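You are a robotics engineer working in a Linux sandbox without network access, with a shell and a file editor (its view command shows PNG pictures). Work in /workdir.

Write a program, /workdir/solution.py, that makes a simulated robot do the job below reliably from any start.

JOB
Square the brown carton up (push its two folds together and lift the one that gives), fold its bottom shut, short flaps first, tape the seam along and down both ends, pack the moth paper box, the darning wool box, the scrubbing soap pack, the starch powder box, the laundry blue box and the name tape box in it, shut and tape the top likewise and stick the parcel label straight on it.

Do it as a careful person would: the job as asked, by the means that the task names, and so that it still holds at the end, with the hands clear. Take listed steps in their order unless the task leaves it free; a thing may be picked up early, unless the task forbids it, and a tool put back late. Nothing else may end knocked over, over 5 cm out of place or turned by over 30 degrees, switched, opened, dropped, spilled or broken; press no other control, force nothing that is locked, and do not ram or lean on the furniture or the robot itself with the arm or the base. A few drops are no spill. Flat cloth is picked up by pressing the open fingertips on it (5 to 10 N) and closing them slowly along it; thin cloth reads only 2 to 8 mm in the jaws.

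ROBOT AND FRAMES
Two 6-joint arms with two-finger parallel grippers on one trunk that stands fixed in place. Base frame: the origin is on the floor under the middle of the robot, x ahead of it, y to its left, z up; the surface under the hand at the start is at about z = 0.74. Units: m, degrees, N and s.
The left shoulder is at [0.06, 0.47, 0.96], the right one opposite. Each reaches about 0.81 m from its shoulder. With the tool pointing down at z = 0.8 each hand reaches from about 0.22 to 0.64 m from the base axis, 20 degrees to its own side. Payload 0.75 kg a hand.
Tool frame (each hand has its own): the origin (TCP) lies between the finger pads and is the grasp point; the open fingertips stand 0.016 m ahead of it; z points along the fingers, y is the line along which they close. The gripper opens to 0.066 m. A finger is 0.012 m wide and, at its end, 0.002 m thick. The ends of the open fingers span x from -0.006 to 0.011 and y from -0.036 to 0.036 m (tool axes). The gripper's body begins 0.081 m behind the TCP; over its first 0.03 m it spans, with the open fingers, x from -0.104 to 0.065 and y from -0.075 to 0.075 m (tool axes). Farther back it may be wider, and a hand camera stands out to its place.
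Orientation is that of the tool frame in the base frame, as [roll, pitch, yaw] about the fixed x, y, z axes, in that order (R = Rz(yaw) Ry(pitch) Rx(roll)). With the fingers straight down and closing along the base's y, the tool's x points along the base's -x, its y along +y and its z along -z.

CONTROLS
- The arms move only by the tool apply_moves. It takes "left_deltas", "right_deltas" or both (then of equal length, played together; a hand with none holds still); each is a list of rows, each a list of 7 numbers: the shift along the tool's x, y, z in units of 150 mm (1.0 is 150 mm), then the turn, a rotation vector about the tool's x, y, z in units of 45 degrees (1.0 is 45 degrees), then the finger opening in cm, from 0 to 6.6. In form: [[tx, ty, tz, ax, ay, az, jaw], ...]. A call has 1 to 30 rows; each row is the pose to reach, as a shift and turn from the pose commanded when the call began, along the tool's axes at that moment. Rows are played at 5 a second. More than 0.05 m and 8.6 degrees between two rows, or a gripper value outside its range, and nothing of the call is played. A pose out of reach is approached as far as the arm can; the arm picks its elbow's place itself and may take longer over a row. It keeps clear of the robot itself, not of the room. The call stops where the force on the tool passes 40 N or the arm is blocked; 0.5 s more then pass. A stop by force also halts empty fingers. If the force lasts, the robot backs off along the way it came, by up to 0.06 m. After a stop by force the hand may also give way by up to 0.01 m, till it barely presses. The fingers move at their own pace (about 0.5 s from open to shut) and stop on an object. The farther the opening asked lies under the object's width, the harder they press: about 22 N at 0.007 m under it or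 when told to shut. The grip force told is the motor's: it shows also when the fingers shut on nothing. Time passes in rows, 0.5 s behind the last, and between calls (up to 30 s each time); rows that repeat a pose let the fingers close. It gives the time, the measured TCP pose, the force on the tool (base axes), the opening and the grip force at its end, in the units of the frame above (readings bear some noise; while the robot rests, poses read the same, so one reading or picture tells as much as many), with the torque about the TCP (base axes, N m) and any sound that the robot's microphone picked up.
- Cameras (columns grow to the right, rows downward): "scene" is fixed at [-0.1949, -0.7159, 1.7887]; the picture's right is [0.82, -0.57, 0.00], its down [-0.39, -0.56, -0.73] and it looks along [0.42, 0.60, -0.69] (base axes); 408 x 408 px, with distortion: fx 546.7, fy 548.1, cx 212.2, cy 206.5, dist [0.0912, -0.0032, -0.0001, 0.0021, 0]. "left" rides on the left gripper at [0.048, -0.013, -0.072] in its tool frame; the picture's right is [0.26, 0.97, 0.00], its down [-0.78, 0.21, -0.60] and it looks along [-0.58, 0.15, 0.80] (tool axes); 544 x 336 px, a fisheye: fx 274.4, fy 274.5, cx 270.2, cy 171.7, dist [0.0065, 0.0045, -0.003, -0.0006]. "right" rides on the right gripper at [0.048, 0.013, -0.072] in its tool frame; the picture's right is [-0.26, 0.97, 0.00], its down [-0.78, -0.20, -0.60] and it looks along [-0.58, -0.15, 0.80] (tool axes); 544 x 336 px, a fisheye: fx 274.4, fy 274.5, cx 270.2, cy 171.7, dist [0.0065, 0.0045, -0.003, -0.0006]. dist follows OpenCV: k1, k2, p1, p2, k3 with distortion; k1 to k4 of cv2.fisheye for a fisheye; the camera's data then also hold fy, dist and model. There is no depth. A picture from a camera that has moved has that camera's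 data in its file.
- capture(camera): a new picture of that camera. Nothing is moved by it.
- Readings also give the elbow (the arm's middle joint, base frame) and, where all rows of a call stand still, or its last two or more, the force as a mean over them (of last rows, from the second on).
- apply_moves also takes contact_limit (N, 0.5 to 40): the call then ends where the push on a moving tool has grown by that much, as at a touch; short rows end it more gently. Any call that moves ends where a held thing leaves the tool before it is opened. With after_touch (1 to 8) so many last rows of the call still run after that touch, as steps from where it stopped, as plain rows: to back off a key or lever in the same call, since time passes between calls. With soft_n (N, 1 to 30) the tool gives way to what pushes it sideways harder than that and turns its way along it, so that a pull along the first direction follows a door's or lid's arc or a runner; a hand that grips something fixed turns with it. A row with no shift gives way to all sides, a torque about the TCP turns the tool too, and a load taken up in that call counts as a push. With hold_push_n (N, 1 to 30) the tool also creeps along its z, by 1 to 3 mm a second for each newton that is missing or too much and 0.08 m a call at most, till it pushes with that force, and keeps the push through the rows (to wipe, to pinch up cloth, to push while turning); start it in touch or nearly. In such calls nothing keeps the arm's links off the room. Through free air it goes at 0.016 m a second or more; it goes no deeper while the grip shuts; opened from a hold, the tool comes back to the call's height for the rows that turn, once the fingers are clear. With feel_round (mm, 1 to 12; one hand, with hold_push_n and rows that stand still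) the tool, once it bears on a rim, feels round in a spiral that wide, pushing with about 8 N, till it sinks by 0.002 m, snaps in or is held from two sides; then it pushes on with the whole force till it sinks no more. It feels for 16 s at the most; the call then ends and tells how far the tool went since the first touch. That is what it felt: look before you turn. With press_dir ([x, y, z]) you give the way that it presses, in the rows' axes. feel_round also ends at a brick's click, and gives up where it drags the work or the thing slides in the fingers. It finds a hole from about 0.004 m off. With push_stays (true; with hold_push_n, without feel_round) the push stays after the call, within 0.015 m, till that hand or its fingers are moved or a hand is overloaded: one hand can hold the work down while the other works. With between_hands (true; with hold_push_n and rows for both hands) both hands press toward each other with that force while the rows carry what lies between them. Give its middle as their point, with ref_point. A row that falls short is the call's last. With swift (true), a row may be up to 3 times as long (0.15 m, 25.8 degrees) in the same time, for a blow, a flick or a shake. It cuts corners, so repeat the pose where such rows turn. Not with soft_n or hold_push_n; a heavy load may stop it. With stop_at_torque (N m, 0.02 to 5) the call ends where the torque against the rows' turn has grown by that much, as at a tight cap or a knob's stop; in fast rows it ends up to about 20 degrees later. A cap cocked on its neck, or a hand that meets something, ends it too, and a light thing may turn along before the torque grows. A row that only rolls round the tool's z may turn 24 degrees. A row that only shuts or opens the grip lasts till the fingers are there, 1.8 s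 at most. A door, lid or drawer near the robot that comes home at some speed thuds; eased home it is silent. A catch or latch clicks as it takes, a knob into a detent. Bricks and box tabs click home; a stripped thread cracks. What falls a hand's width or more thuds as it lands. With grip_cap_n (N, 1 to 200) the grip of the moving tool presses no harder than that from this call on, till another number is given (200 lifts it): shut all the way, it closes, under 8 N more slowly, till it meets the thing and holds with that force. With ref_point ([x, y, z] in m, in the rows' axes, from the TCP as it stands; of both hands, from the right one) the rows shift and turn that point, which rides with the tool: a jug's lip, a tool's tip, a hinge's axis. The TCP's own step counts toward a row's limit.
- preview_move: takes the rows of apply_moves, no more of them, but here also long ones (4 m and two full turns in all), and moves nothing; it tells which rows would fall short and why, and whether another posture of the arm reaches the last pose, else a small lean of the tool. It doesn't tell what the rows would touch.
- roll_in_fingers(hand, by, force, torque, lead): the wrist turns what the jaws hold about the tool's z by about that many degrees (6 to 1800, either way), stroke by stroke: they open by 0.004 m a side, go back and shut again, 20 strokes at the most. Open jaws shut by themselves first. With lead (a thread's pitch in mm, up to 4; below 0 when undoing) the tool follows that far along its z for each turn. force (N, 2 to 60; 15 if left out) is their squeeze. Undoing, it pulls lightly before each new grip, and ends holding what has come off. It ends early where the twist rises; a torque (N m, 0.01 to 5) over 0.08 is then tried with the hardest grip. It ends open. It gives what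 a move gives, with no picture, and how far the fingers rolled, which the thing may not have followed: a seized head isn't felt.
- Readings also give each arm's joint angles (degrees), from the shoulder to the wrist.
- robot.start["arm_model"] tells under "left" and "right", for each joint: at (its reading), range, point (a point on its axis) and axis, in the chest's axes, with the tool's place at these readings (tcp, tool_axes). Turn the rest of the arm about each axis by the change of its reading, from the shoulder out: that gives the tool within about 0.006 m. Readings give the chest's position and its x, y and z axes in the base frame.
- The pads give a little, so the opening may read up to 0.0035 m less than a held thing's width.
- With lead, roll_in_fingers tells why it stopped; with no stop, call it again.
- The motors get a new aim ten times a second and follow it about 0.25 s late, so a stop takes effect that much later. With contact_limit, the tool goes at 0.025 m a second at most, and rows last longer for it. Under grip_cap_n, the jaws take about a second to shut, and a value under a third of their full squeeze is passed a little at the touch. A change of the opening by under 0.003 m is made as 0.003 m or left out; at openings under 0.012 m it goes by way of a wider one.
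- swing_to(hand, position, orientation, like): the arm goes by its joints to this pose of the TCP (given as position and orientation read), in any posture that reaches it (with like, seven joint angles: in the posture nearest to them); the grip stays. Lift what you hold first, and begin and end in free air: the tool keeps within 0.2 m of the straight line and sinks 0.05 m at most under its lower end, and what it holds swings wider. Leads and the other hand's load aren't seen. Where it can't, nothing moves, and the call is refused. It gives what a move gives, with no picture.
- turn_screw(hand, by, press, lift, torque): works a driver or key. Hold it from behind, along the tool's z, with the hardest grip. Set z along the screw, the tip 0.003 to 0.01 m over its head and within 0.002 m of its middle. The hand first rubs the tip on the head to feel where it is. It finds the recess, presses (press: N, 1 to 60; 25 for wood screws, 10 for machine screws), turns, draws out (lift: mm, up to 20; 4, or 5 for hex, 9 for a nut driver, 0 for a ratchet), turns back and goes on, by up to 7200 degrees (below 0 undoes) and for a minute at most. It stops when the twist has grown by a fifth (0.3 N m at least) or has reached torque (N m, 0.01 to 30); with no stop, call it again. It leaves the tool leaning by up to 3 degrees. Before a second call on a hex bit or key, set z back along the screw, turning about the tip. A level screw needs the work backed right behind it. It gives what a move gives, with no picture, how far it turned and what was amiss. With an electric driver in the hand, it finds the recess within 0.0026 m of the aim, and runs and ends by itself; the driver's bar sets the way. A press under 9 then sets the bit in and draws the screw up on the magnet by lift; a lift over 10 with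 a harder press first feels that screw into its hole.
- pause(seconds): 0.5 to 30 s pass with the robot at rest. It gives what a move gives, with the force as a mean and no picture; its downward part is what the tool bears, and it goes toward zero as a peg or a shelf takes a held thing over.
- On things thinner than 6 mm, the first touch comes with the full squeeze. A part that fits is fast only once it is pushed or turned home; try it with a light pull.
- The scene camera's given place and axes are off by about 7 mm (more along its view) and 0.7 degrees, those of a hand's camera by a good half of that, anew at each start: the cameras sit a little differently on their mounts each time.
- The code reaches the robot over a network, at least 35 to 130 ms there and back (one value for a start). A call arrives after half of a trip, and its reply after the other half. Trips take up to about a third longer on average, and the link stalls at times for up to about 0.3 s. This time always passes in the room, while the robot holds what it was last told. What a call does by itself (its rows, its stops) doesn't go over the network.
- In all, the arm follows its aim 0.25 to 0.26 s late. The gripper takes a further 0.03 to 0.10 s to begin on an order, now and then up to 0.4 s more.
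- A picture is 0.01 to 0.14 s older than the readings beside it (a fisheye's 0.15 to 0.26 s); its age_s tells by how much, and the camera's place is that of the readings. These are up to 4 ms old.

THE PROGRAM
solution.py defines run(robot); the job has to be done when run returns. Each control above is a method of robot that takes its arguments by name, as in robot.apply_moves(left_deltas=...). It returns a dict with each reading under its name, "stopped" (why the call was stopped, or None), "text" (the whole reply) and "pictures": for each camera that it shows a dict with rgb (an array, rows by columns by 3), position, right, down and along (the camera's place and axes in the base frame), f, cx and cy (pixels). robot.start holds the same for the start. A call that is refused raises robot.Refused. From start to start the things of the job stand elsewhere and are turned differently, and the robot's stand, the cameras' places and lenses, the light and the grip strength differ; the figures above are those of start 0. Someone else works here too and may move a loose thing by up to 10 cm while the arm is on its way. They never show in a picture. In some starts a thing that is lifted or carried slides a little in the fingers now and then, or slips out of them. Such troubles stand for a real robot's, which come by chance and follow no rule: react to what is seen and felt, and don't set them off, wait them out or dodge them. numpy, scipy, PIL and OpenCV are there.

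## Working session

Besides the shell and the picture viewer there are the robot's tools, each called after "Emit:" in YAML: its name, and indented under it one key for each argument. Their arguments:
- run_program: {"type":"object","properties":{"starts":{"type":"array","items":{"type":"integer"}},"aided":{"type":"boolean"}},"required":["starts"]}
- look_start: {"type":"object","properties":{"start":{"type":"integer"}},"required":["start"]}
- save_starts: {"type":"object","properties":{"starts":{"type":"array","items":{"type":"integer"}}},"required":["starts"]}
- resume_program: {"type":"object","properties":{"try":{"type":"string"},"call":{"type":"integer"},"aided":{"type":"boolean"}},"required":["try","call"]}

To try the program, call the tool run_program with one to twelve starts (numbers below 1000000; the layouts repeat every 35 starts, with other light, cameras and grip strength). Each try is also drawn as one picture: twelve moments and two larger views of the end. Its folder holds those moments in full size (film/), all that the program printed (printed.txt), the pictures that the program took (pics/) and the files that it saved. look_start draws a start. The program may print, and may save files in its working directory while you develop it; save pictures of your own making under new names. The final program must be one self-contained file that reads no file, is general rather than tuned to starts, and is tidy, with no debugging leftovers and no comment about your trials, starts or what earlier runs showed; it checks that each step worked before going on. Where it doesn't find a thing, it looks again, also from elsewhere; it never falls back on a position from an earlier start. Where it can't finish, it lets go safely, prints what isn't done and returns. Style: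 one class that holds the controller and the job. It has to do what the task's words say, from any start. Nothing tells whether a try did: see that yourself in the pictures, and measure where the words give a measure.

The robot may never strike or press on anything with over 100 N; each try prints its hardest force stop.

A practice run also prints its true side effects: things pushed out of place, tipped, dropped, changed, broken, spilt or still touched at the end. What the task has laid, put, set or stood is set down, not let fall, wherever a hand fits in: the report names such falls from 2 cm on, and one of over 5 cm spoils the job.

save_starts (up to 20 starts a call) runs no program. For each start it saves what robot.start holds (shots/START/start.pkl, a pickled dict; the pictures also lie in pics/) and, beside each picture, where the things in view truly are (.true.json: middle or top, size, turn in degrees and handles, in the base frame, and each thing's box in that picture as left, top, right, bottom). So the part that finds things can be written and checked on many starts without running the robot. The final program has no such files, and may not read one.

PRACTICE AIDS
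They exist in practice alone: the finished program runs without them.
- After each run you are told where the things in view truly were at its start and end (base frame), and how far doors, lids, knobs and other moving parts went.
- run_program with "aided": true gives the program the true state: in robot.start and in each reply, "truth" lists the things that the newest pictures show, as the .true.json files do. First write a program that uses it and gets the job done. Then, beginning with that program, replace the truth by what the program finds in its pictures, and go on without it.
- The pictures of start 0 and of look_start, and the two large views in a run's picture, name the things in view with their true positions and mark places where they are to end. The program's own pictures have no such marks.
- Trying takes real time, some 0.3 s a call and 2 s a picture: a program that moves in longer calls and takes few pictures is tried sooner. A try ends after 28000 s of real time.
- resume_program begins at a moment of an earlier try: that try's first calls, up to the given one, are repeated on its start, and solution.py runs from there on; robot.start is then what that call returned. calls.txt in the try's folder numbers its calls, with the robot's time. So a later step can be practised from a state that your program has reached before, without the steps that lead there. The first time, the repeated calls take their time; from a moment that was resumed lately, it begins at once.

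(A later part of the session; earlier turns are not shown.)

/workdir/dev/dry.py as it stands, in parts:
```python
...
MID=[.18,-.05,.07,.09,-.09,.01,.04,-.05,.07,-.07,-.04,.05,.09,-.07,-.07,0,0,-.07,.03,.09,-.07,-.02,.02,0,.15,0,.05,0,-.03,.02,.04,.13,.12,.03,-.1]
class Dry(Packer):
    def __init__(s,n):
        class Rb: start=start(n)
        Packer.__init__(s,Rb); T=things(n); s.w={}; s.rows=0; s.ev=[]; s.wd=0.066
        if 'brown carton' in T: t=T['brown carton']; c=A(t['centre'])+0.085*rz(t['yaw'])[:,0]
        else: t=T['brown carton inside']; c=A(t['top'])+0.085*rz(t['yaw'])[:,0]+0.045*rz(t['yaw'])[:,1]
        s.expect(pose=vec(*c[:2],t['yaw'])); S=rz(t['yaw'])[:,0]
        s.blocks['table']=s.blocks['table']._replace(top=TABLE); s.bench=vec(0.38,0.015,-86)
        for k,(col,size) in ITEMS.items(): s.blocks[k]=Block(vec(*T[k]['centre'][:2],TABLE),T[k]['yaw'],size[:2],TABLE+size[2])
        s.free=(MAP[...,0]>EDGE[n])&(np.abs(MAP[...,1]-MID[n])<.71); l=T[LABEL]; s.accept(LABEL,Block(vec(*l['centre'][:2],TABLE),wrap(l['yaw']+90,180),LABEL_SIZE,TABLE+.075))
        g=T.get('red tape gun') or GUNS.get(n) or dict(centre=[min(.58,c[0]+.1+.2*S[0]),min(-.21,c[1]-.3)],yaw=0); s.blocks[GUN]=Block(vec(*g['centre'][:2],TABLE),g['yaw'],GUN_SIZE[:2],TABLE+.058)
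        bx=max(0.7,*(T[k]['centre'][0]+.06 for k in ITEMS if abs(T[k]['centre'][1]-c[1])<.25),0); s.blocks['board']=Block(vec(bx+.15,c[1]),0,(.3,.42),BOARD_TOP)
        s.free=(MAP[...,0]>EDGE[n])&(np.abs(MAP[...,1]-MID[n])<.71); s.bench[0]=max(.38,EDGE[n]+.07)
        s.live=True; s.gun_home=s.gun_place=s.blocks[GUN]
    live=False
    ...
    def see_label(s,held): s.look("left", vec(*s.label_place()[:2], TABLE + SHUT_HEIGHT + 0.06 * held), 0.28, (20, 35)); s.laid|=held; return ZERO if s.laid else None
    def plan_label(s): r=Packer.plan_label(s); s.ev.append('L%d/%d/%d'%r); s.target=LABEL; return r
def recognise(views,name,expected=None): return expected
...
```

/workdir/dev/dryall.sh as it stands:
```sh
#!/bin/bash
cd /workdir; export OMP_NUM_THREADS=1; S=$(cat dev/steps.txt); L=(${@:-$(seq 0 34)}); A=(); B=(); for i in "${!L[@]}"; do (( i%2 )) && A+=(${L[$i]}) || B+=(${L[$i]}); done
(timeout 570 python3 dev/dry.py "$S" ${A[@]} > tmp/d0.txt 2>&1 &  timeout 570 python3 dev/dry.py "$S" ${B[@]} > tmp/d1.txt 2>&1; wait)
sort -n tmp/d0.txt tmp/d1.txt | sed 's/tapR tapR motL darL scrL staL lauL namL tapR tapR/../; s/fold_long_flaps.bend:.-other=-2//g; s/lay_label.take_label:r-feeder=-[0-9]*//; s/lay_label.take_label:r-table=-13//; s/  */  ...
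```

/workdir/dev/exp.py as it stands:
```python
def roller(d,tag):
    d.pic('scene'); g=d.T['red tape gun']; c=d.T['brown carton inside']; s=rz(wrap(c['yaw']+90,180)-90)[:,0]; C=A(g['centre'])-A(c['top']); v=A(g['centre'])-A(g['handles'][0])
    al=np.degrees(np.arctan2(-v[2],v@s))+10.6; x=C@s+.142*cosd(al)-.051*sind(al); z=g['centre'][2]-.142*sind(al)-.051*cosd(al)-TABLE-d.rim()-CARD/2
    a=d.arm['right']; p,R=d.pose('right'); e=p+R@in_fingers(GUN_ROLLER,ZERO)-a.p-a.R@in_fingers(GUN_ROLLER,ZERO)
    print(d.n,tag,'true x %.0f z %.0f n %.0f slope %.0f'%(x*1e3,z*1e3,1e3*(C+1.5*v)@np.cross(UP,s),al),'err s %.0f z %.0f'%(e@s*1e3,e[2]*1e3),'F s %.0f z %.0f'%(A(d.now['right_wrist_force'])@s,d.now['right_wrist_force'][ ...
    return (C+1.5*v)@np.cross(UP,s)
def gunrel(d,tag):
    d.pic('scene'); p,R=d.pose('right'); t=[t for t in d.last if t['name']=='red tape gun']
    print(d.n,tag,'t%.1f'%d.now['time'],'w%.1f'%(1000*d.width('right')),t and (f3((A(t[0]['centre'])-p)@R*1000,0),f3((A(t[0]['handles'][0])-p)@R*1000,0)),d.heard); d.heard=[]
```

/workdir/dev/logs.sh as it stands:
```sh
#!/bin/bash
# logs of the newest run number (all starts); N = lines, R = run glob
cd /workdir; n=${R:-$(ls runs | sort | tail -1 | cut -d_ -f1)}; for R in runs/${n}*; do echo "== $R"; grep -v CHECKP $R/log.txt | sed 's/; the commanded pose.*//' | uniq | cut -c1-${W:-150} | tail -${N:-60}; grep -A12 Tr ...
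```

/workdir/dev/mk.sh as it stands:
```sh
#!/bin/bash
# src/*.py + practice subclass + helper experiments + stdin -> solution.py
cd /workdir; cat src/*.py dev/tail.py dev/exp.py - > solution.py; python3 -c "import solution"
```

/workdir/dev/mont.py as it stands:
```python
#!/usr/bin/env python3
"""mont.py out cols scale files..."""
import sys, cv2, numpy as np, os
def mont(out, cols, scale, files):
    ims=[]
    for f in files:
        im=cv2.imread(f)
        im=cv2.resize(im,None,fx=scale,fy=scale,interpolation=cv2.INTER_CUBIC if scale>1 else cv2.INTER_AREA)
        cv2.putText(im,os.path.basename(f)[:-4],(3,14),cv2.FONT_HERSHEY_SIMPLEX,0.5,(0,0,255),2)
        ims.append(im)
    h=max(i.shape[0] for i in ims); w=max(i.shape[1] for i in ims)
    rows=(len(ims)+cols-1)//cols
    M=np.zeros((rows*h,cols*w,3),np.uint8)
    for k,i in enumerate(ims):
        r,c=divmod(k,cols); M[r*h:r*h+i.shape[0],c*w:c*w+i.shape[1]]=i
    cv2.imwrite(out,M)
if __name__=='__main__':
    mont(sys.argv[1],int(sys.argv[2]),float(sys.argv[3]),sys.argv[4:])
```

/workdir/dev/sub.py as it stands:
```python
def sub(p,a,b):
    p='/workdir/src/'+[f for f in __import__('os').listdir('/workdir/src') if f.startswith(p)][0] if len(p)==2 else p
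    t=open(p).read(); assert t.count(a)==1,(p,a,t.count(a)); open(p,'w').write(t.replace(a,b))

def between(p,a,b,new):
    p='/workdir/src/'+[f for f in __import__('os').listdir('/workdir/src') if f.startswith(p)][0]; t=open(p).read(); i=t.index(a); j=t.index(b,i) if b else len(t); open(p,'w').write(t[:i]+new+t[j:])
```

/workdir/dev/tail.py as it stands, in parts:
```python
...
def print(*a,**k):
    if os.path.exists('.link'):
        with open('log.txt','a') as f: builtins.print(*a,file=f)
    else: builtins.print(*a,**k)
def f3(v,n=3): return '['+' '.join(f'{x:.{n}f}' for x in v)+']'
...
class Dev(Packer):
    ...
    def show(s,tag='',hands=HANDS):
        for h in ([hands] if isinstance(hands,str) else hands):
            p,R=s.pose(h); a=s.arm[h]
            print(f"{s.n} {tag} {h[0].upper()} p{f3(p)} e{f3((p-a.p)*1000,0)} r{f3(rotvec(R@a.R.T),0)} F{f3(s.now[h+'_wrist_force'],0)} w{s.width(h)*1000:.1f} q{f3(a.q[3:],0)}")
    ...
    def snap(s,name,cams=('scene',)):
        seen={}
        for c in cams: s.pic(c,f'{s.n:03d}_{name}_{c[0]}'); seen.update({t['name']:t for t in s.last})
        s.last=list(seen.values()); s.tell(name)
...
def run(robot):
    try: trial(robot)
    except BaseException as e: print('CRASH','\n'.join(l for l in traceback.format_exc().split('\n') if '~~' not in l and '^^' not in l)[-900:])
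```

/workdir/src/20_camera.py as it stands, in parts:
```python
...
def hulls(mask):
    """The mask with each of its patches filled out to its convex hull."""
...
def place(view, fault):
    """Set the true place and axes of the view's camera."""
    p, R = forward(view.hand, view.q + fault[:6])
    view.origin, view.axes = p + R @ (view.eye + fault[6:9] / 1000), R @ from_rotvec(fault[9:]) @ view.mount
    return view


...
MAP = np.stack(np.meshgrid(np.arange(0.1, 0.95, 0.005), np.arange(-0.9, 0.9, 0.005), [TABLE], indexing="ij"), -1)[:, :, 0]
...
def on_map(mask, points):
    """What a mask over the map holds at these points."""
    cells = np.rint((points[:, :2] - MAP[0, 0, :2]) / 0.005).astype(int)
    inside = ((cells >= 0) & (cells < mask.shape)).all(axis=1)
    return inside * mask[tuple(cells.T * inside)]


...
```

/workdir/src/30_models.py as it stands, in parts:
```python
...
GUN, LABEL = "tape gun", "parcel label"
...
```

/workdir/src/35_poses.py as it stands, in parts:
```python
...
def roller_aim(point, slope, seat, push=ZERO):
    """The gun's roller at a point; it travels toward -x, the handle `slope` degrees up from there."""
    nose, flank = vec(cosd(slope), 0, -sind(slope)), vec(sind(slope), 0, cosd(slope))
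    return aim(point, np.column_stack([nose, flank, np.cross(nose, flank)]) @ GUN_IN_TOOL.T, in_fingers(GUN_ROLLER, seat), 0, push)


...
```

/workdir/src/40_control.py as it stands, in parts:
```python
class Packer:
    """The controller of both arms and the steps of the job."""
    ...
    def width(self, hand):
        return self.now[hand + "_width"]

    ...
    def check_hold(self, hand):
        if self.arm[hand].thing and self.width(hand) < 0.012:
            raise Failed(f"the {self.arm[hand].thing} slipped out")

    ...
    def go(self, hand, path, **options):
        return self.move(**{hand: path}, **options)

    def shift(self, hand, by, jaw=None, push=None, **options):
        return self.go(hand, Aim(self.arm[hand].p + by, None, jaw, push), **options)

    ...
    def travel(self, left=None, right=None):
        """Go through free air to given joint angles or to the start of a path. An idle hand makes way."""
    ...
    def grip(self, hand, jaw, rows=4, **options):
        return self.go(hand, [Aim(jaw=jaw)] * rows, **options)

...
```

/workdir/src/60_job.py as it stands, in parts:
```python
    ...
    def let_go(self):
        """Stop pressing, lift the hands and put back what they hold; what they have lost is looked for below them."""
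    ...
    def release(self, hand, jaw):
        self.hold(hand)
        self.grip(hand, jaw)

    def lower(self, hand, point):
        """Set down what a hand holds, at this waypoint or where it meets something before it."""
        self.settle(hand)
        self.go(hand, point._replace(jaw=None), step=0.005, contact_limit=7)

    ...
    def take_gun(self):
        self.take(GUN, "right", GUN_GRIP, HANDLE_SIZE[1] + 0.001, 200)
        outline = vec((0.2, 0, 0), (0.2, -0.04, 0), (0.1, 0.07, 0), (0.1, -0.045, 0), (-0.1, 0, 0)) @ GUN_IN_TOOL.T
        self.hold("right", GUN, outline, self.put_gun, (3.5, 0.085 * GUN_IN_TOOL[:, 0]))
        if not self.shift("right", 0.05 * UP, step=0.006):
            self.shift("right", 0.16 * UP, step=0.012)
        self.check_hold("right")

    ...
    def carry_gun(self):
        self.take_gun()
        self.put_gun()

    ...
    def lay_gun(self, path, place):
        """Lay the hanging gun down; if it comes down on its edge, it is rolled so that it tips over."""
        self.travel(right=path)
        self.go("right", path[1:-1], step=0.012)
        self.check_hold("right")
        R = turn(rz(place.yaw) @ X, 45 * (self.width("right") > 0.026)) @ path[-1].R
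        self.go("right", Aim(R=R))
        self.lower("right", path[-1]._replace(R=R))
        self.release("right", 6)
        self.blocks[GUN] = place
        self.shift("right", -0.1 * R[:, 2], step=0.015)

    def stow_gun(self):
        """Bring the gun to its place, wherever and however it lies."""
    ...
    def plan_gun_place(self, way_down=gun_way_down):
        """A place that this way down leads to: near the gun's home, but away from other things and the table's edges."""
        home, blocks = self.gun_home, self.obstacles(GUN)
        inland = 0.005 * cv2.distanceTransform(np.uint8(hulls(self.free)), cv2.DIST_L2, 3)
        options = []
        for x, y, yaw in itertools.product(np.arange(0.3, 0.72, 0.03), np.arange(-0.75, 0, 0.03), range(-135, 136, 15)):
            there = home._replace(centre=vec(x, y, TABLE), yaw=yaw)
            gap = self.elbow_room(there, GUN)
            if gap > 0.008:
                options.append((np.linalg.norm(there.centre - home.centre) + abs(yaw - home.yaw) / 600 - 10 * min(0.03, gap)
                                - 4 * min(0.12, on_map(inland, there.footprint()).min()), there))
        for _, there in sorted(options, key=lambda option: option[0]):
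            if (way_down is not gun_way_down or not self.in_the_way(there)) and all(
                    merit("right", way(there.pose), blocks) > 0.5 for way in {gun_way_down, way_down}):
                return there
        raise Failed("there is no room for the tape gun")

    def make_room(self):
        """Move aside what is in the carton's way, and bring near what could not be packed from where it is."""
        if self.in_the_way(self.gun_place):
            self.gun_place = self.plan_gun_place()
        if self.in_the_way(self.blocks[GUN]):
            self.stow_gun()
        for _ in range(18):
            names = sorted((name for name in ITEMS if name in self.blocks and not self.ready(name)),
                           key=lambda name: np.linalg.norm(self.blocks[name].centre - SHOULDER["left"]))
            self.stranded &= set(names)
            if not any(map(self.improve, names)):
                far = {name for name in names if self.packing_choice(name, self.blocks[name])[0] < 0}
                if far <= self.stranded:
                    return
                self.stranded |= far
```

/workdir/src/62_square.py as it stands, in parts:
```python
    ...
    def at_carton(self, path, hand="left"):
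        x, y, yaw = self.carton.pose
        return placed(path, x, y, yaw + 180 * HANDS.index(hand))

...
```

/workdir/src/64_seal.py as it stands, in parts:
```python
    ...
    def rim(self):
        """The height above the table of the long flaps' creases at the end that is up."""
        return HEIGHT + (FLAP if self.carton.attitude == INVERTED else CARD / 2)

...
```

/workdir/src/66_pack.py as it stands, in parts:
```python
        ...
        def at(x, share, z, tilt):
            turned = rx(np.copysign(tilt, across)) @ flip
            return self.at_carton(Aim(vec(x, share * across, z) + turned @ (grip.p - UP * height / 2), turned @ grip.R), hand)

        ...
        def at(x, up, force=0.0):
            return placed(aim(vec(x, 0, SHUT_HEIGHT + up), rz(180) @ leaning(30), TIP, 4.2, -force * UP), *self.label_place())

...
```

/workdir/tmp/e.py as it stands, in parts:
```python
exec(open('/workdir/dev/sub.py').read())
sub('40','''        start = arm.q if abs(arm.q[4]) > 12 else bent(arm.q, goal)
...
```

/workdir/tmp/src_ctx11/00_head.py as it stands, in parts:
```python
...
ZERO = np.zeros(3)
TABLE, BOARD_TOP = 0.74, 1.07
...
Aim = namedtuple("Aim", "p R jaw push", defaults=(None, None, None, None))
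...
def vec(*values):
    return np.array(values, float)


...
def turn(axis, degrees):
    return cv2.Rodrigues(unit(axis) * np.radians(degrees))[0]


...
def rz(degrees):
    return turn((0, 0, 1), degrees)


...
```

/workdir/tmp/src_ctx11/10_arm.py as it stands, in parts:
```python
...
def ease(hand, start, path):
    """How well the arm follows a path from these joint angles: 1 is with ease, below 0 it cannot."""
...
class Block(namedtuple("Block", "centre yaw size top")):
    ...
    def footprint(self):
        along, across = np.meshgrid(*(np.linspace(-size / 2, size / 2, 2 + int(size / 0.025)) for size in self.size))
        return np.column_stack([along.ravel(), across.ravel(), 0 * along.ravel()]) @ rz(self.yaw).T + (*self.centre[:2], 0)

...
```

```bash
cd /workdir; python3 - <<'E'
t=open('dev/dry.py').read()
t=t.replace("(np.abs(MAP[...,1]-MID[n])<.71); s.bench[0]","(np.abs(MAP[...,1]-MID[n])<.70); s.bench[0]")
t=t.replace("    def plan_label(s)","    def plan_gun_place(s,*a): r=Packer.plan_gun_place(s,*a); s.ev.append('G%.2f,%.2f,%d(e%.2f)'%(*r.pose,r.footprint()[:,1].min()-s.mid+.72)); return r\n    def plan_label(s)")
t=t.replace("s.live=True;","s.mid=MID[n]; s.live=True;")
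open('dev/dry.py','w').write(t)
E
dev/dryall.sh | cut -c1-200
```

```text
0 12s G0.54,-0.33,-90(e0.06) tapR scrL TWIST .. L-15/30/-1 tapR 
1 12s G0.51,-0.60,0(e0.11) tapR scrL staL NOTREADY-nam NOTREADY-nam tapR tapR RAKE-nam-l-l32-h1-90 namL motL darL scrL staL lauL namL tapR tapR L0/20/1 tapR 
2 12s G0.45,-0.51,-15(e0.04) tapR darL RAKE-nam-l-l26-h1-35 motL scrL staL RAKE-nam-l-l20-h1-60 .. L0/20/1 tapR 
3 11s G0.45,-0.51,0(e0.06) tapR scrL motL .. L0/20/1 tapR 
4 12s G0.60,-0.36,0(e0.39) tapR staL namL RAKE-mot-l-l32-h1-60 motL .. L0/20/1 tapR 
5 11s G0.60,-0.39,-75(e0.16) tapR staL .. L0/20/1 tapR 
6 12s G0.60,-0.33,-15(e0.25) tapR RAKE-nam-l-l32-h1-35 NOTREADY-nam NOTREADY-nam tapR tapR RAKE-nam-l-l20-h1-90 namL scrL motL darL scrL staL lauL namL tapR tapR L0/20/1 tapR 
7 12s G0.60,-0.39,-45(e0.23) tapR scrL darL staL namL .. L0/20/1 tapR 
8 12s G0.60,-0.33,-30(e0.19) tapR scrL RAKE-mot-l-l50-h1-60 lauL NOTREADY-mot NOTREADY-mot tapR tapR RAKE-mot-l-l20-h1-90 motL scrL motL darL scrL staL lauL namL tapR tapR L0/20/1 tapR 
9 11s G0.60,-0.36,0(e0.37) tapR scrL namL motL .. L15/20/1 tapR 
10 11s G0.48,-0.63,0(e0.07) tapR lauL .. L0/20/1 tapR 
11 11s G0.39,-0.51,-30(e0.03) tapR darL .. L0/20/-1 tapR 
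12 10s G0.48,-0.51,0(e0.06) tapR .. L0/20/1 tapR 
13 11s G0.60,-0.45,-60(e0.18) tapR scrL namL RAKE-mot-l-l26-h1-90 .. L15/20/1 tapR 
14 18s G0.60,-0.42,-60(e0.21) tapR darL scrL lauL RAKE-mot-l-l32-h1-60 motL RAKE-nam-l-l40-h0-90 namL .. L0/20/1 tapR 
15 11s G0.42,-0.48,75(e0.08) tapR namL RAKE-mot-l-l40-h0-90 motL .. L0/40/1 tapR 
16 10s G0.60,-0.36,-75(e0.20) tapR .. L-15/20/-1 tapR 
17 11s G0.54,-0.66,0(e0.07) tapR scrL motL .. L0/20/1 tapR 
18 11s G0.51,-0.60,-15(e-0.01) tapR scrL motL .. L0/20/1 tapR 
19 12s G0.57,-0.33,90(e0.15) tapR darL scrL namL motL TWIST .. L0/20/1 tapR 
20 12s G0.60,-0.36,0(e0.37) tapR scrL staL RAKE-dar-l-l20-h1-60 .. L45/40/1 tapR travel/follow:r-feeder=-2 stick_label/lay_label:rlim2=2
21 12s G0.57,-0.33,0(e0.35) tapR scrL namL motL .. L-30/20/-1 tapR 
22 11s G0.51,-0.60,0(e0.04) tapR darL RAKE-nam-l-l44-h1-90 namL .. L0/20/1 tapR 
23 12s G0.60,-0.33,-15(e0.29) tapR scrL namL .. L15/30/1 tapR 
24 10s G0.60,-0.48,15(e-0.01) tapR namL .. L0/20/1 tapR 
25 11s G0.48,-0.60,0(e0.06) tapR scrL namL NOTREADY-mot NOTREADY-mot tapR tapR RAKE-mot-l-l38-h1-90 namL motL darL scrL staL lauL namL tapR tapR L0/20/1 tapR 
26 11s G0.48,-0.57,0(e0.04) tapR darL motL .. L0/20/1 tapR 
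27 11s G0.51,-0.63,0(e0.03) tapR scrL TWIST .. L0/30/-1 tapR 
28 11s G0.51,-0.66,0(e0.03) tapR lauL scrL namL TWIST .. L0/20/1 tapR 
29 11s G0.51,-0.54,-15(e0.06) tapR lauL RAKE-mot-l-l44-h1-90 .. L0/20/1 tapR 
30 12s G0.48,-0.60,0(e0.02) tapR scrL lauL namL NOTREADY-sta NOTREADY-sta tapR tapR RAKE-sta-l-l44-h1-90 lauL staL scrL motL darL scrL staL lauL namL tapR tapR L0/20/1 tapR 
31 11s G0.45,-0.51,0(e0.02) tapR scrL .. L0/20/1 tapR 
32 12s G0.60,-0.51,15(e-0.01) tapR scrL staL RAKE-nam-l-l50-h1-90 namL .. L0/30/-1 tapR square/overbend:r-feeder=0 travel/follow:r-self=-3 lay_label/take_label:r-self=-1 
33 11s G0.57,-0.30,15(e0.29) tapR scrL staL RAKE-dar-l-l44-h1-90 motL .. L0/20/1 tapR 
34 11s G0.48,-0.72,0(e0.04) tapR lauL NOTREADY-nam NOTREADY-nam tapR tapR RAKE-nam-r-l40-h0-60 RAKE-nam-r-l26-h1-60 namR motL darL scrL staL lauL namR tapR tapR L0/20/1 tapR put_in/put_in:rreach=-598 
```

```bash
cd /workdir; python3 - <<'E'
exec(open('dev/sub.py').read())
between('60','        options = []\n        for x, y, yaw in itertools.product(np.arange(0.3, 0.72','            gap = self.elbow_room','''        options = []
        for x, y, yaw in (home.pose, *itertools.product(np.arange(0.3, 0.72, 0.03), np.arange(-0.75, 0, 0.03), range(-135, 136, 15))):
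            there = home._replace(centre=vec(x, y, TABLE), yaw=yaw)
''')
sub('64','''        self.take_gun()
        self.travel(right=[at(0.17''','''        self.gun_place = self.plan_gun_place()
        self.take_gun()
        self.travel(right=[at(0.17''')
t=open('dev/dry.py').read()
t=t.replace("s.ev.append('G%.2f,%.2f,%d(e%.2f)'%(*r.pose,r.footprint()[:,1].min()-s.mid+.72)); return r","e='HOME' if r.pose==s.gun_home.pose else 'G%.2f,%.2f,%d(e%.2f)'%(*r.pose,r.footprint()[:,1].min()-s.mid+.72); s.ev+=[e]*(r.pose!=s.gun_place.pose); return r")
open('dev/dry.py','w').write(t)
E
dev/dryall.sh | sed 's/ tapR//g; s/motL darL scrL staL lauL namL//' | cut -c1-220
```

```text
0 16s G0.54,-0.33,-90(e0.06) scrL TWIST G0.57,-0.30,60(e0.08) .. L-15/30/-1 
1 17s G0.51,-0.60,0(e0.11) scrL staL NOTREADY-nam NOTREADY-nam G0.54,-0.30,15(e0.37) RAKE-nam-l-l32-h1-90 namL  L0/20/1 
2 16s G0.45,-0.51,-15(e0.04) darL RAKE-nam-l-l26-h1-35 motL scrL staL RAKE-nam-l-l20-h1-60 G0.42,-0.42,-90(e0.08) .. L0/40/1 
3 15s G0.45,-0.51,0(e0.06) scrL motL .. L0/20/1 
4 17s G0.60,-0.36,0(e0.39) staL namL RAKE-mot-l-l32-h1-60 motL G0.51,-0.33,0(e0.42) .. L0/20/1 
5 15s G0.60,-0.39,-75(e0.16) staL G0.60,-0.33,-15(e0.28) .. L0/20/1 
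6 16s G0.60,-0.33,-15(e0.25) RAKE-nam-l-l32-h1-35 NOTREADY-nam NOTREADY-nam RAKE-nam-l-l20-h1-90 namL scrL  L0/20/1 
7 17s G0.60,-0.39,-45(e0.23) scrL darL staL namL G0.51,-0.33,0(e0.38) .. L0/20/1 
8 16s G0.60,-0.33,-30(e0.19) scrL RAKE-mot-l-l50-h1-60 lauL NOTREADY-mot NOTREADY-mot RAKE-mot-l-l20-h1-90 motL scrL  L0/20/1 
9 16s G0.60,-0.36,0(e0.37) scrL namL motL G0.51,-0.33,0(e0.40) .. L15/20/1 
10 16s G0.48,-0.63,0(e0.07) lauL G0.60,-0.33,-30(e0.30) .. L0/20/1 
11 16s G0.39,-0.51,-30(e0.03) darL G0.48,-0.30,30(e0.24) .. L0/40/1 
12 15s G0.48,-0.51,0(e0.06) G0.45,-0.42,-45(e0.06) .. L0/40/1 
13 17s G0.60,-0.45,-60(e0.18) scrL namL RAKE-mot-l-l26-h1-90 G0.51,-0.36,0(e0.37) .. L15/20/1 
14 24s G0.60,-0.42,-60(e0.21) darL scrL lauL RAKE-mot-l-l32-h1-60 motL RAKE-nam-l-l40-h0-90 namL G0.51,-0.33,0(e0.40) .. L0/20/1 
15 16s G0.42,-0.48,75(e0.08) namL RAKE-mot-l-l40-h0-90 motL G0.54,-0.30,15(e0.32) .. L0/40/1 
16 15s G0.60,-0.36,-75(e0.20) G0.57,-0.33,0(e0.33) .. L-15/20/-1 
17 16s G0.54,-0.66,0(e0.07) scrL motL G0.60,-0.36,0(e0.37) .. L0/20/1 
18 16s G0.51,-0.60,-15(e-0.01) scrL motL G0.54,-0.30,60(e0.23) .. L0/30/1 
19 17s G0.57,-0.33,90(e0.15) darL scrL namL motL TWIST G0.60,-0.33,-30(e0.17) .. L0/20/1 
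20 17s G0.60,-0.36,0(e0.37) scrL staL RAKE-dar-l-l20-h1-60 G0.51,-0.33,0(e0.40) .. L45/40/1 travel/follow:r-feeder=-2 stick_label/lay_label:rlim2=2
21 17s G0.57,-0.33,0(e0.35) scrL namL motL G0.51,-0.33,0(e0.35) .. L-30/20/-1 
22 16s G0.51,-0.60,0(e0.04) darL RAKE-nam-l-l44-h1-90 namL G0.54,-0.30,15(e0.30) .. L0/20/1 
23 16s G0.60,-0.33,-15(e0.29) scrL namL G0.60,-0.33,-30(e0.26) .. L15/30/1 
24 15s G0.60,-0.48,15(e-0.01) namL .. L0/20/1 
25 17s G0.48,-0.60,0(e0.06) scrL namL NOTREADY-mot NOTREADY-mot G0.54,-0.30,15(e0.32) RAKE-mot-l-l38-h1-90 namL  L0/20/1 
26 16s G0.48,-0.57,0(e0.04) darL motL .. L0/20/1 
27 16s G0.51,-0.63,0(e0.03) scrL TWIST G0.54,-0.30,15(e0.32) .. L0/20/1 
28 17s G0.51,-0.66,0(e0.03) lauL scrL namL TWIST G0.54,-0.30,15(e0.35) .. L0/20/1 
29 15s G0.51,-0.54,-15(e0.06) lauL RAKE-mot-l-l44-h1-90 G0.57,-0.27,45(e0.28) .. L0/40/1 
30 17s G0.48,-0.60,0(e0.02) scrL lauL namL NOTREADY-sta NOTREADY-sta G0.54,-0.30,15(e0.28) RAKE-sta-l-l44-h1-90 lauL staL scrL  L0/20/1 
31 15s G0.45,-0.51,0(e0.02) scrL .. L0/20/1 
32 14s G0.60,-0.51,15(e-0.01) scrL staL RAKE-nam-l-l50-h1-90 namL .. L0/30/-1 square/overbend:r-feeder=0 travel/follow:r-self=-3 lay_label/take_label:r-self=-1 
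33 15s G0.57,-0.30,15(e0.29) scrL staL RAKE-dar-l-l44-h1-90 motL .. L0/20/1 
34 17s G0.48,-0.72,0(e0.04) lauL NOTREADY-nam NOTREADY-nam G0.51,-0.39,0(e0.37) RAKE-nam-r-l40-h0-60 RAKE-nam-r-l26-h1-60 namR motL darL scrL staL lauL namR L0/20/1 put_in/put_in:rreach=-598 
```

```bash
cd /workdir; python3 - <<'E'
exec(open('dev/sub.py').read())
sub('60','- 4 * min(0.12, on_map(inland, there.footprint()).min()), there))','- 4 * min(0.18, on_map(inland, there.centre[None])[0]), there))')
E
dev/mk.sh <<'E'
def trial(robot):
    class D(Dev):
        def lay_gun(s,path,place):
            print('place',f3(place.pose),'w',s.width('right'))
            s.travel(right=path)
            def sn(t): s.snap(t); s.show(t,'right')
            s.go('right',path[1:4],step=.012); sn('mid')
            s.go('right',path[4:-1],step=.012); sn('low')
            s.check_hold('right')
            R = turn(rz(place.yaw) @ X, 45 * (s.width("right") > 0.026)) @ path[-1].R
            s.go("right", Aim(R=R)); sn('rolled')
            s.lower("right", path[-1]._replace(R=R)); sn('lowered')
            s.release("right", 6); sn('released')
            s.blocks[GUN] = place
            s.shift("right", -0.1 * R[:, 2], step=0.015); sn('away')
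    d=D(robot,'082_start5/c186'); d.n=186; d.LIMIT=450
    d.free|=hulls(d.free)&(MAP[...,1]<-.15)&(MAP[...,1]>-.42); d.free &= cv2.erode(np.uint8(hulls(d.free)), np.ones((1, 13), np.uint8)) > 0
    d.gun_place=d.plan_gun_place(); print(d.gun_place.pose)
    for x,z,sl in ((.2,.1,100),(.2,0,80)):
        d.take_gun()
        p=d.at_carton([roller_aim(vec(x,0,d.rim()+z),sl,ZERO)]); d.travel(right=p); d.grip('right',6,8); d.grip('right',0)
        d.let_go(); d.snap('dropped'); print(d.T['red tape gun'])
        d.stow_gun(); d.snap('stowed'); print(d.n,d.T['red tape gun'],f3(d.gun_place.pose))
E
```

```text
(no output)
```

Emit:
resume_program:
  try: "082_start5"
  call: 186
  aided: true

```text
start 5: the program ran to its end; ended at 742 s after 135 calls; force stops 0; side effects: none; picture: runs/098_start5/film.png
truly, at the start (base frame, m): brown carton middle [0.403, 0.074, 0.742], turned -79.0 degrees; moth paper box middle [0.477, 0.498, 0.752], turned 127.0 degrees; brown carton inside top [0.359, 0.066, 0.828], turned -79.0 degrees; darning wool box middle [0.687, 0.393, 0.755], turned 31.0 degrees; scrubbing soap pack middle [0.443, 0.347, 0.757], turned 75.0 degrees; starch powder box middle [0.604, 0.106, 0.759], turned -163.0 degrees; laundry blue box middle [0.366, 0.48, 0.755], turned -98.0 degrees; name tape box middle [0.585, 0.244, 0.753], turned 147.0 degrees; parcel label middle [0.446, -0.499, 0.815], turned -71.0 degrees; brown carton front bottom flap middle [0.311, 0.057, 0.742], turned to 0.0 degrees (shut 90.0, open 0.0); brown carton left bottom flap middle [0.308, 0.092, 0.749], turned to 0.0 degrees (shut 90.0, open 0.0); brown carton back bottom flap middle [0.342, -0.11, 0.752], turned to 0.0 degrees (shut 90.0, open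 0.0); brown carton left wall middle [0.396, 0.109, 0.749], turned to 2.0 degrees (shut 90.0, open 0.0); brown carton back wall middle [0.434, -0.093, 0.752], turned to 178.0 degrees (shut 90.0, open 0.0); brown carton left top flap middle [0.485, 0.125, 0.749], turned to 0.0 degrees (shut 90.0, open 0.0); brown carton front top flap middle [0.495, 0.092, 0.742], turned to 0.0 degrees (shut 90.0, open 0.0)
truly, at the end (base frame, m): brown carton middle [0.282, 0.035, 0.876], turned -83.0 degrees; moth paper box middle [0.477, 0.498, 0.752], turned 127.0 degrees; brown carton inside top [0.369, 0.045, 0.921], turned -83.0 degrees; darning wool box middle [0.687, 0.393, 0.755], turned 31.0 degrees; scrubbing soap pack middle [0.443, 0.347, 0.757], turned 75.0 degrees; starch powder box middle [0.324, 0.331, 0.759], turned -115.0 degrees; laundry blue box middle [0.366, 0.48, 0.755], turned -98.0 degrees; name tape box middle [0.585, 0.244, 0.753], turned 147.0 degrees; parcel label middle [0.445, -0.5, 0.815], turned -71.0 degrees; label feeder middle [0.47, -0.491, 0.777], turned -71.0 degrees; red tape gun middle [0.601, -0.319, 0.769], turned -2.0 degrees; brown carton right wall middle [0.383, -0.079, 0.876], turned to 87.8 degrees (shut 90.0, open 0.0); brown carton left wall middle [0.355, 0.163, 0.876], turned to 87.8 degrees (shut 90.0, open 0.0); brown carton left bottom flap middle [0.358, 0.12, 0.922], turned to 91.4 degrees (shut 90.0, open 0.0); brown carton right bottom flap middle [0.379, -0.036, 0.923], turned to 90.4 degrees (shut 90.0, open 0.0); brown carton right top flap middle [0.383, -0.079, 0.787], turned to 0.0 degrees (shut 90.0, open 0.0)
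truly, parts that move: brown carton front bottom flap turns from 90 (shut) to 0 (open) degrees: 0 at the start, 0 to 53.3 on the way, 53.2 at the end; brown carton left bottom flap turns from 90 (shut) to 0 (open) degrees: 0 at the start, 0 to 91.5 on the way, 91.4 at the end; brown carton back bottom flap turns from 90 (shut) to 0 (open) degrees: 0 at the start, 0 to 53.3 on the way, 52.4 at the end; brown carton left wall turns from 90 (shut) to 0 (open) degrees: 2 at the start, 2 to 87.8 on the way, 87.8 at the end; brown carton back wall turns from 90 (shut) to 0 (open) degrees: 178 at the start, 92.2 to 178 on the way, 92.2 at the end; brown carton left top flap turns from 90 (shut) to 0 (open) degrees: 0 at the start, 0 to 0 on the way, 0 at the end; brown carton front top flap turns from 90 (shut) to 0 (open) degrees: 0 at the start, 0 to 1.1 on the way, 1.1 at the end; brown carton right bottom flap turns from 90 (shut) to 0 (open) degrees: 90.5 at the start, 90.4 to 90.5 on the way, 90.4 at the end
```

```bash
cd /workdir; dev/logs.sh; python3 dev/mont.py tmp/m.png 4 0.9 $(ls runs/098_start5/[0-9]*_s.png | head -16)
```

```text
== runs/098_start5
(np.float64(0.5961509567298955), np.float64(-0.3227204090070672), np.float64(-2.245335146250511))
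  see 189 tape gun ok [0.572 -0.630] 15 err [-6 -6] -0 
  >> 199 heard: thud
   T dropped C[0.283 0.017 0.876] yaw-84.0 tilt90 G[0.404 -0.304 0.804] yaw93.0 tilt90 h[[0.409, -0.397, 0.824]] babo=53 frbo=53 in[0.369 0.026 0.921]
{'name': 'red tape gun', 'centre': [0.404, -0.304, 0.804], 'size': [0.307, 0.125, 0.058], 'yaw': 93.0, 'tilt': 90, 'foot_top_z': [0.736, 0.871], 'hand
  see 203 tape gun NONE
  see 209 tape gun NONE
  handle 209 [0.405 -0.394 0.836] 92 ([[0.409, -0.397, 0.824]], 93.0, 90)
place [0.510 -0.300 -15.000] w 0.0336
   T mid C[0.282 0.032 0.876] yaw-84.0 tilt90 G[0.585 -0.325 0.901] yaw-11.0 tilt91 h[[0.527, -0.312, 0.975]] babo=52 in[0.369 0.041 0.921] y-84 lewa=
220 mid R p[0.510 -0.316 1.011] e[1 2 21] r[0 -3 1] F[1 0 6] w33.9 q[-25 53 53]
   T low C[0.282 0.032 0.876] yaw-84.0 tilt90 G[0.504 -0.305 0.820] yaw-14.0 tilt91 h[[0.411, -0.283, 0.815]] in[0.369 0.041 0.921] y-84 ribo=90 riwa=
222 low R p[0.381 -0.280 0.830] e[-1 4 5] r[1 -1 1] F[0 0 1] w33.9 q[-54 32 104]
  !! 222 right LIMIT [26 14 150 -193 36 248] JUMP
  >> 223 right hand out of reach, approached as far as the arm can: row 6 (row 6: joint 6 at its end (1 is at the shoulder); short by 0.01 m and 7.0 d
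   T rolled C[0.282 0.032 0.876] yaw-84.0 tilt90 G[0.502 -0.304 0.821] yaw-12.0 tilt113 h[[0.411, -0.278, 0.816]] bawa=92 in[0.369 0.041 0.921] y-84 r
224 rolled R p[0.380 -0.280 0.830] e[0 0 0] r[0 0 0] F[1 4 -3] w33.6 q[-118 11 173]
  !! 224 right LIMIT [27 30 148 -189 51 244]
  >> 225 right hand out of reach, approached as far as the arm can: row 1 (row 1: joint 6 at its end (1 is at the shoulder); short by 0.011 m and 1.0 
   T lowered C[0.282 0.032 0.876] yaw-84.0 tilt90 G[0.502 -0.306 0.821] yaw-12.0 tilt113 h[[0.411, -0.279, 0.816]] bawa=92 in[0.369 0.041 0.921] y-84 
226 lowered R p[0.380 -0.281 0.830] e[0 0 0] r[0 0 0] F[1 2 -2] w33.6 q[-118 11 173]
   T released C[0.282 0.032 0.876] yaw-84.0 tilt90 in[0.369 0.041 0.921] y-84 ribo=90 riwa=88
228 released R p[0.379 -0.280 0.829] e[-1 0 -1] r[0 0 0] F[1 2 -1] w59.7 q[-118 11 173]
   T away C[0.282 0.032 0.876] yaw-84.0 tilt90 frbo=53 in[0.369 0.041 0.921] y-84 ribo=90 riwa=88
230 away R p[0.312 -0.329 0.889] e[-4 -3 -2] r[-0 1 1] F[2 1 -1] w59.7 q[-49 13 102]
  see 232 tape gun NONE
  see 238 tape gun NONE
  handle 238 [0.435 -0.282 0.762] -10 ([[0.431, -0.277, 0.761]], -11.0, 174)
  !! 243 right REACH
place [0.510 -0.300 -15.000] w 0.0217
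  !! 245 right REACH
   T mid C[0.282 0.032 0.876] yaw-84.0 tilt90 G[0.578 -0.307 0.883] yaw-14.0 tilt61 h[[0.53, -0.314, 0.965]] babo=52 in[0.369 0.041 0.921] y-84 lewa=8
249 mid R p[0.512 -0.316 1.008] e[3 2 18] r[0 -3 1] F[2 1 3] w21.7 q[-25 53 53]
   T low C[0.282 0.032 0.876] yaw-84.0 tilt90 G[0.515 -0.288 0.795] yaw-14.0 tilt10 h[[0.421, -0.283, 0.811]] bawa=92 in[0.369 0.041 0.921] y-84 ribo=
251 low R p[0.385 -0.279 0.832] e[3 5 7] r[0 -1 1] F[0 1 1] w21.7 q[-54 32 104]
   T rolled C[0.282 0.032 0.876] yaw-84.0 tilt90 G[0.514 -0.288 0.794] yaw-14.0 tilt10 h[[0.421, -0.283, 0.811]] bawa=92 in[0.369 0.041 0.921] y-84 ri
253 rolled R p[0.385 -0.279 0.831] e[3 5 6] r[0 -1 1] F[2 -0 -0] w21.7 q[-54 32 104]
   T lowered C[0.282 0.032 0.876] yaw-84.0 tilt90 in[0.369 0.041 0.921] y-84 ribo=90 riwa=88
257 lowered R p[0.376 -0.284 0.782] e[0 0 0] r[0 0 0] F[2 2 0] w21.7 q[-64 28 118]
   T released C[0.282 0.032 0.876] yaw-84.0 tilt90 in[0.369 0.041 0.921] y-84 ribo=90 riwa=88
259 released R p[0.373 -0.285 0.781] e[-2 -1 -1] r[-0 0 -0] F[0 0 -1] w59.7 q[-64 28 118]
   T away C[0.282 0.032 0.876] yaw-84.0 tilt90 frbo=53 in[0.369 0.041 0.921] y-84 ribo=90 riwa=88
261 away R p[0.323 -0.276 0.865] e[-4 -5 -4] r[-1 1 0] F[1 1 -1] w59.7 q[-43 42 101]
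  see 263 tape gun ok [0.508 -0.305] -16 err [2 -6] -0 
  see 265 tape gun ok [0.506 -0.303] -16 err [0 -4] -0 
  see 283 tape gun ok [0.600 -0.323] -2 err [-1 -7] -0 
   T stowed C[0.282 0.032 0.876] yaw-84.0 tilt90 in[0.369 0.041 0.921] y-84 lebo=92 lewa=88 ribo=90 riwa=88
284 {'name': 'red tape gun', 'centre': [0.601, -0.316, 0.769], 'size': [0.307, 0.125, 0.058], 'yaw': -2.0, 'tilt': 0, 'foot_top_z': [0.74, 0.798], 'ha
  see 286 tape gun ok [0.600 -0.322] -2 err [-1 -6] 0 
  >> 298 heard: thud
   T dropped C[0.282 0.035 0.876] yaw-83.0 tilt90 babo=52 bawa=92 frbo=53 in[0.369 0.045 0.921] y-83 lebo=91 lewa=88 ribo=90 riwa=88
{'name': 'red tape gun', 'centre': [0.396, -0.204, 1.072], 'size': [0.307, 0.125, 0.058], 'yaw': -88.0, 'tilt': 89, 'foot_top_z': [0.909, 1.235], 'han
  see 302 tape gun ok [0.530 -0.239] 103 err [-3 -3] -0 
  see 304 tape gun ok [0.531 -0.242] 103 err [-2 -6] -0 
  see 320 tape gun ok [0.601 -0.326] -3 err [0 -7] -1 
   T stowed C[0.282 0.035 0.876] yaw-83.0 tilt90 in[0.369 0.045 0.921] y-83 lebo=91 lewa=88 ribo=90 riwa=88
321 {'name': 'red tape gun', 'centre': [0.601, -0.319, 0.769], 'size': [0.307, 0.125, 0.058], 'yaw': -2.0, 'tilt': 0, 'foot_top_z': [0.74, 0.798], 'ha
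```

View /workdir/tmp/m.png

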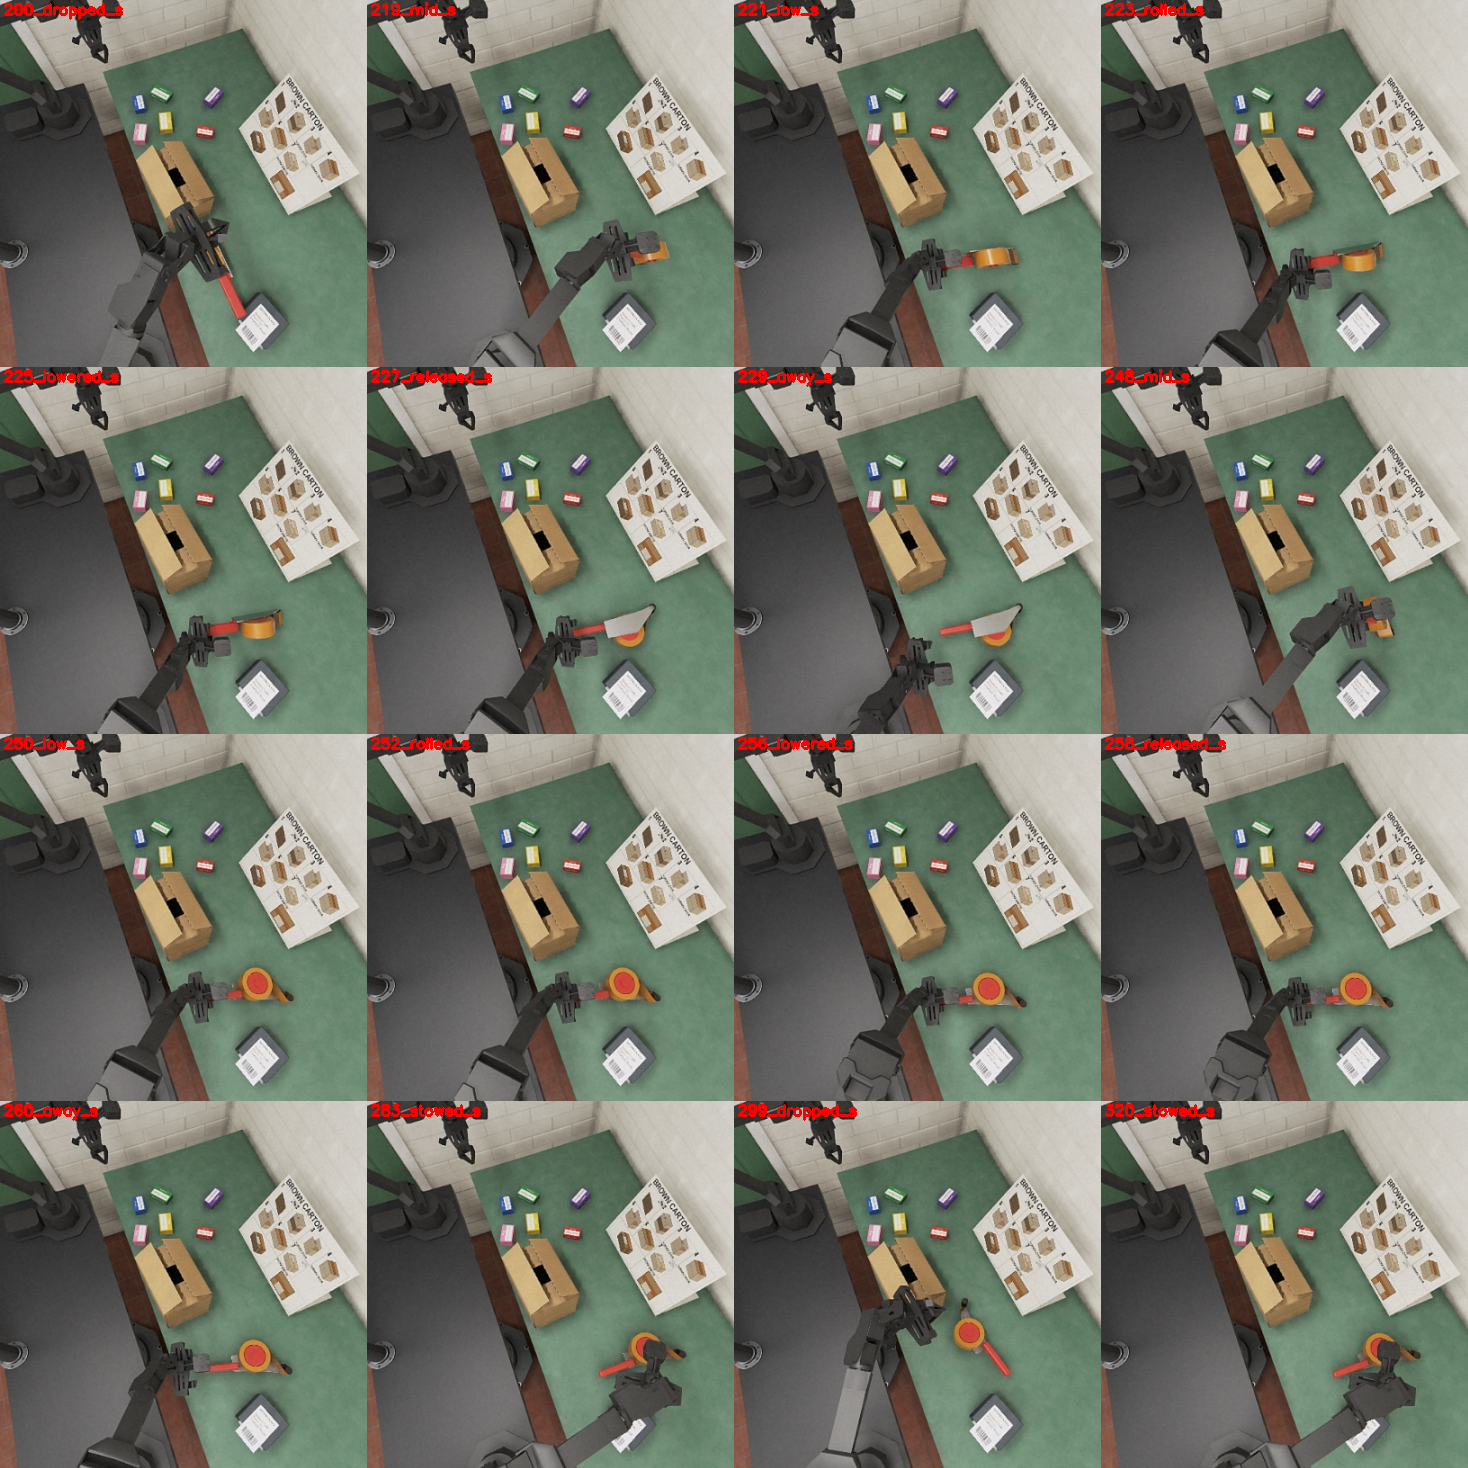

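```bash
cd /workdir; grep -n "^def ease" -A22 src/10_arm.py; grep -n "^def margin" -A3 src/10_arm.py
```

```text
62:def ease(hand, start, path):
63-    """How well the arm follows a path from these joint angles: 1 is with ease, below 0 it cannot."""
64-    q, least = start, 1.0
65-    for a, b in zip([path[0], *path], path):
66-        spin = rotvec(a.R.T @ b.R)
67-        count = 1 + int(max(np.linalg.norm(b.p - a.p) / 0.04, np.linalg.norm(spin) / 12))
68-        for t in np.arange(1, count + 1) / count:
69-            p, R = a.p + t * (b.p - a.p), a.R @ from_rotvec(t * spin)
70-            q = nearest(hand, q, p, R)
71-            least = min(least, margin(q) / 10, (abs(q[4]) - 6) / 10, (REACH - 0.002 - stretch(hand, p, R)) / 0.02)
72-    return least
73-
74-
75-def posture(hand, path):
76-    """The ease of a path and the joint angles to begin it with; the wrist bent forward is preferred."""
77-    options = []
78-    for q in postures(hand, path[0].p, path[0].R):
79-        options.append((ease(hand, q, path), q))
80-        if options[-1][0] > 0.8:
81-            break
82-    return max(options, key=lambda option: option[0] + 0.1 * (option[1][4] > 0))
83-
84-
58:def margin(q):
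59-    return min((q - JOINT_MIN).min(), (JOINT_MAX - q).min())
60-
61-
```

```bash
cd /workdir; python3 - <<'E'
exec(open('dev/sub.py').read())
sub('60','''        R = turn(rz(place.yaw) @ X, 45 * (self.width("right") > 0.026)) @ path[-1].R
''','''        rolled = [turn(rz(place.yaw) @ X, roll * (self.width("right") > 0.026)) @ path[-1].R for roll in (35, -35)]
        R = max(rolled, key=lambda R: ease("right", self.arm["right"].q, [path[-2], path[-2]._replace(R=R)]))
''')
E
dev/mk.sh <<'E'
def trial(robot):
    d=Dev(robot); d.LIMIT=1100; d.run()
E
```

```text
(no output)
```

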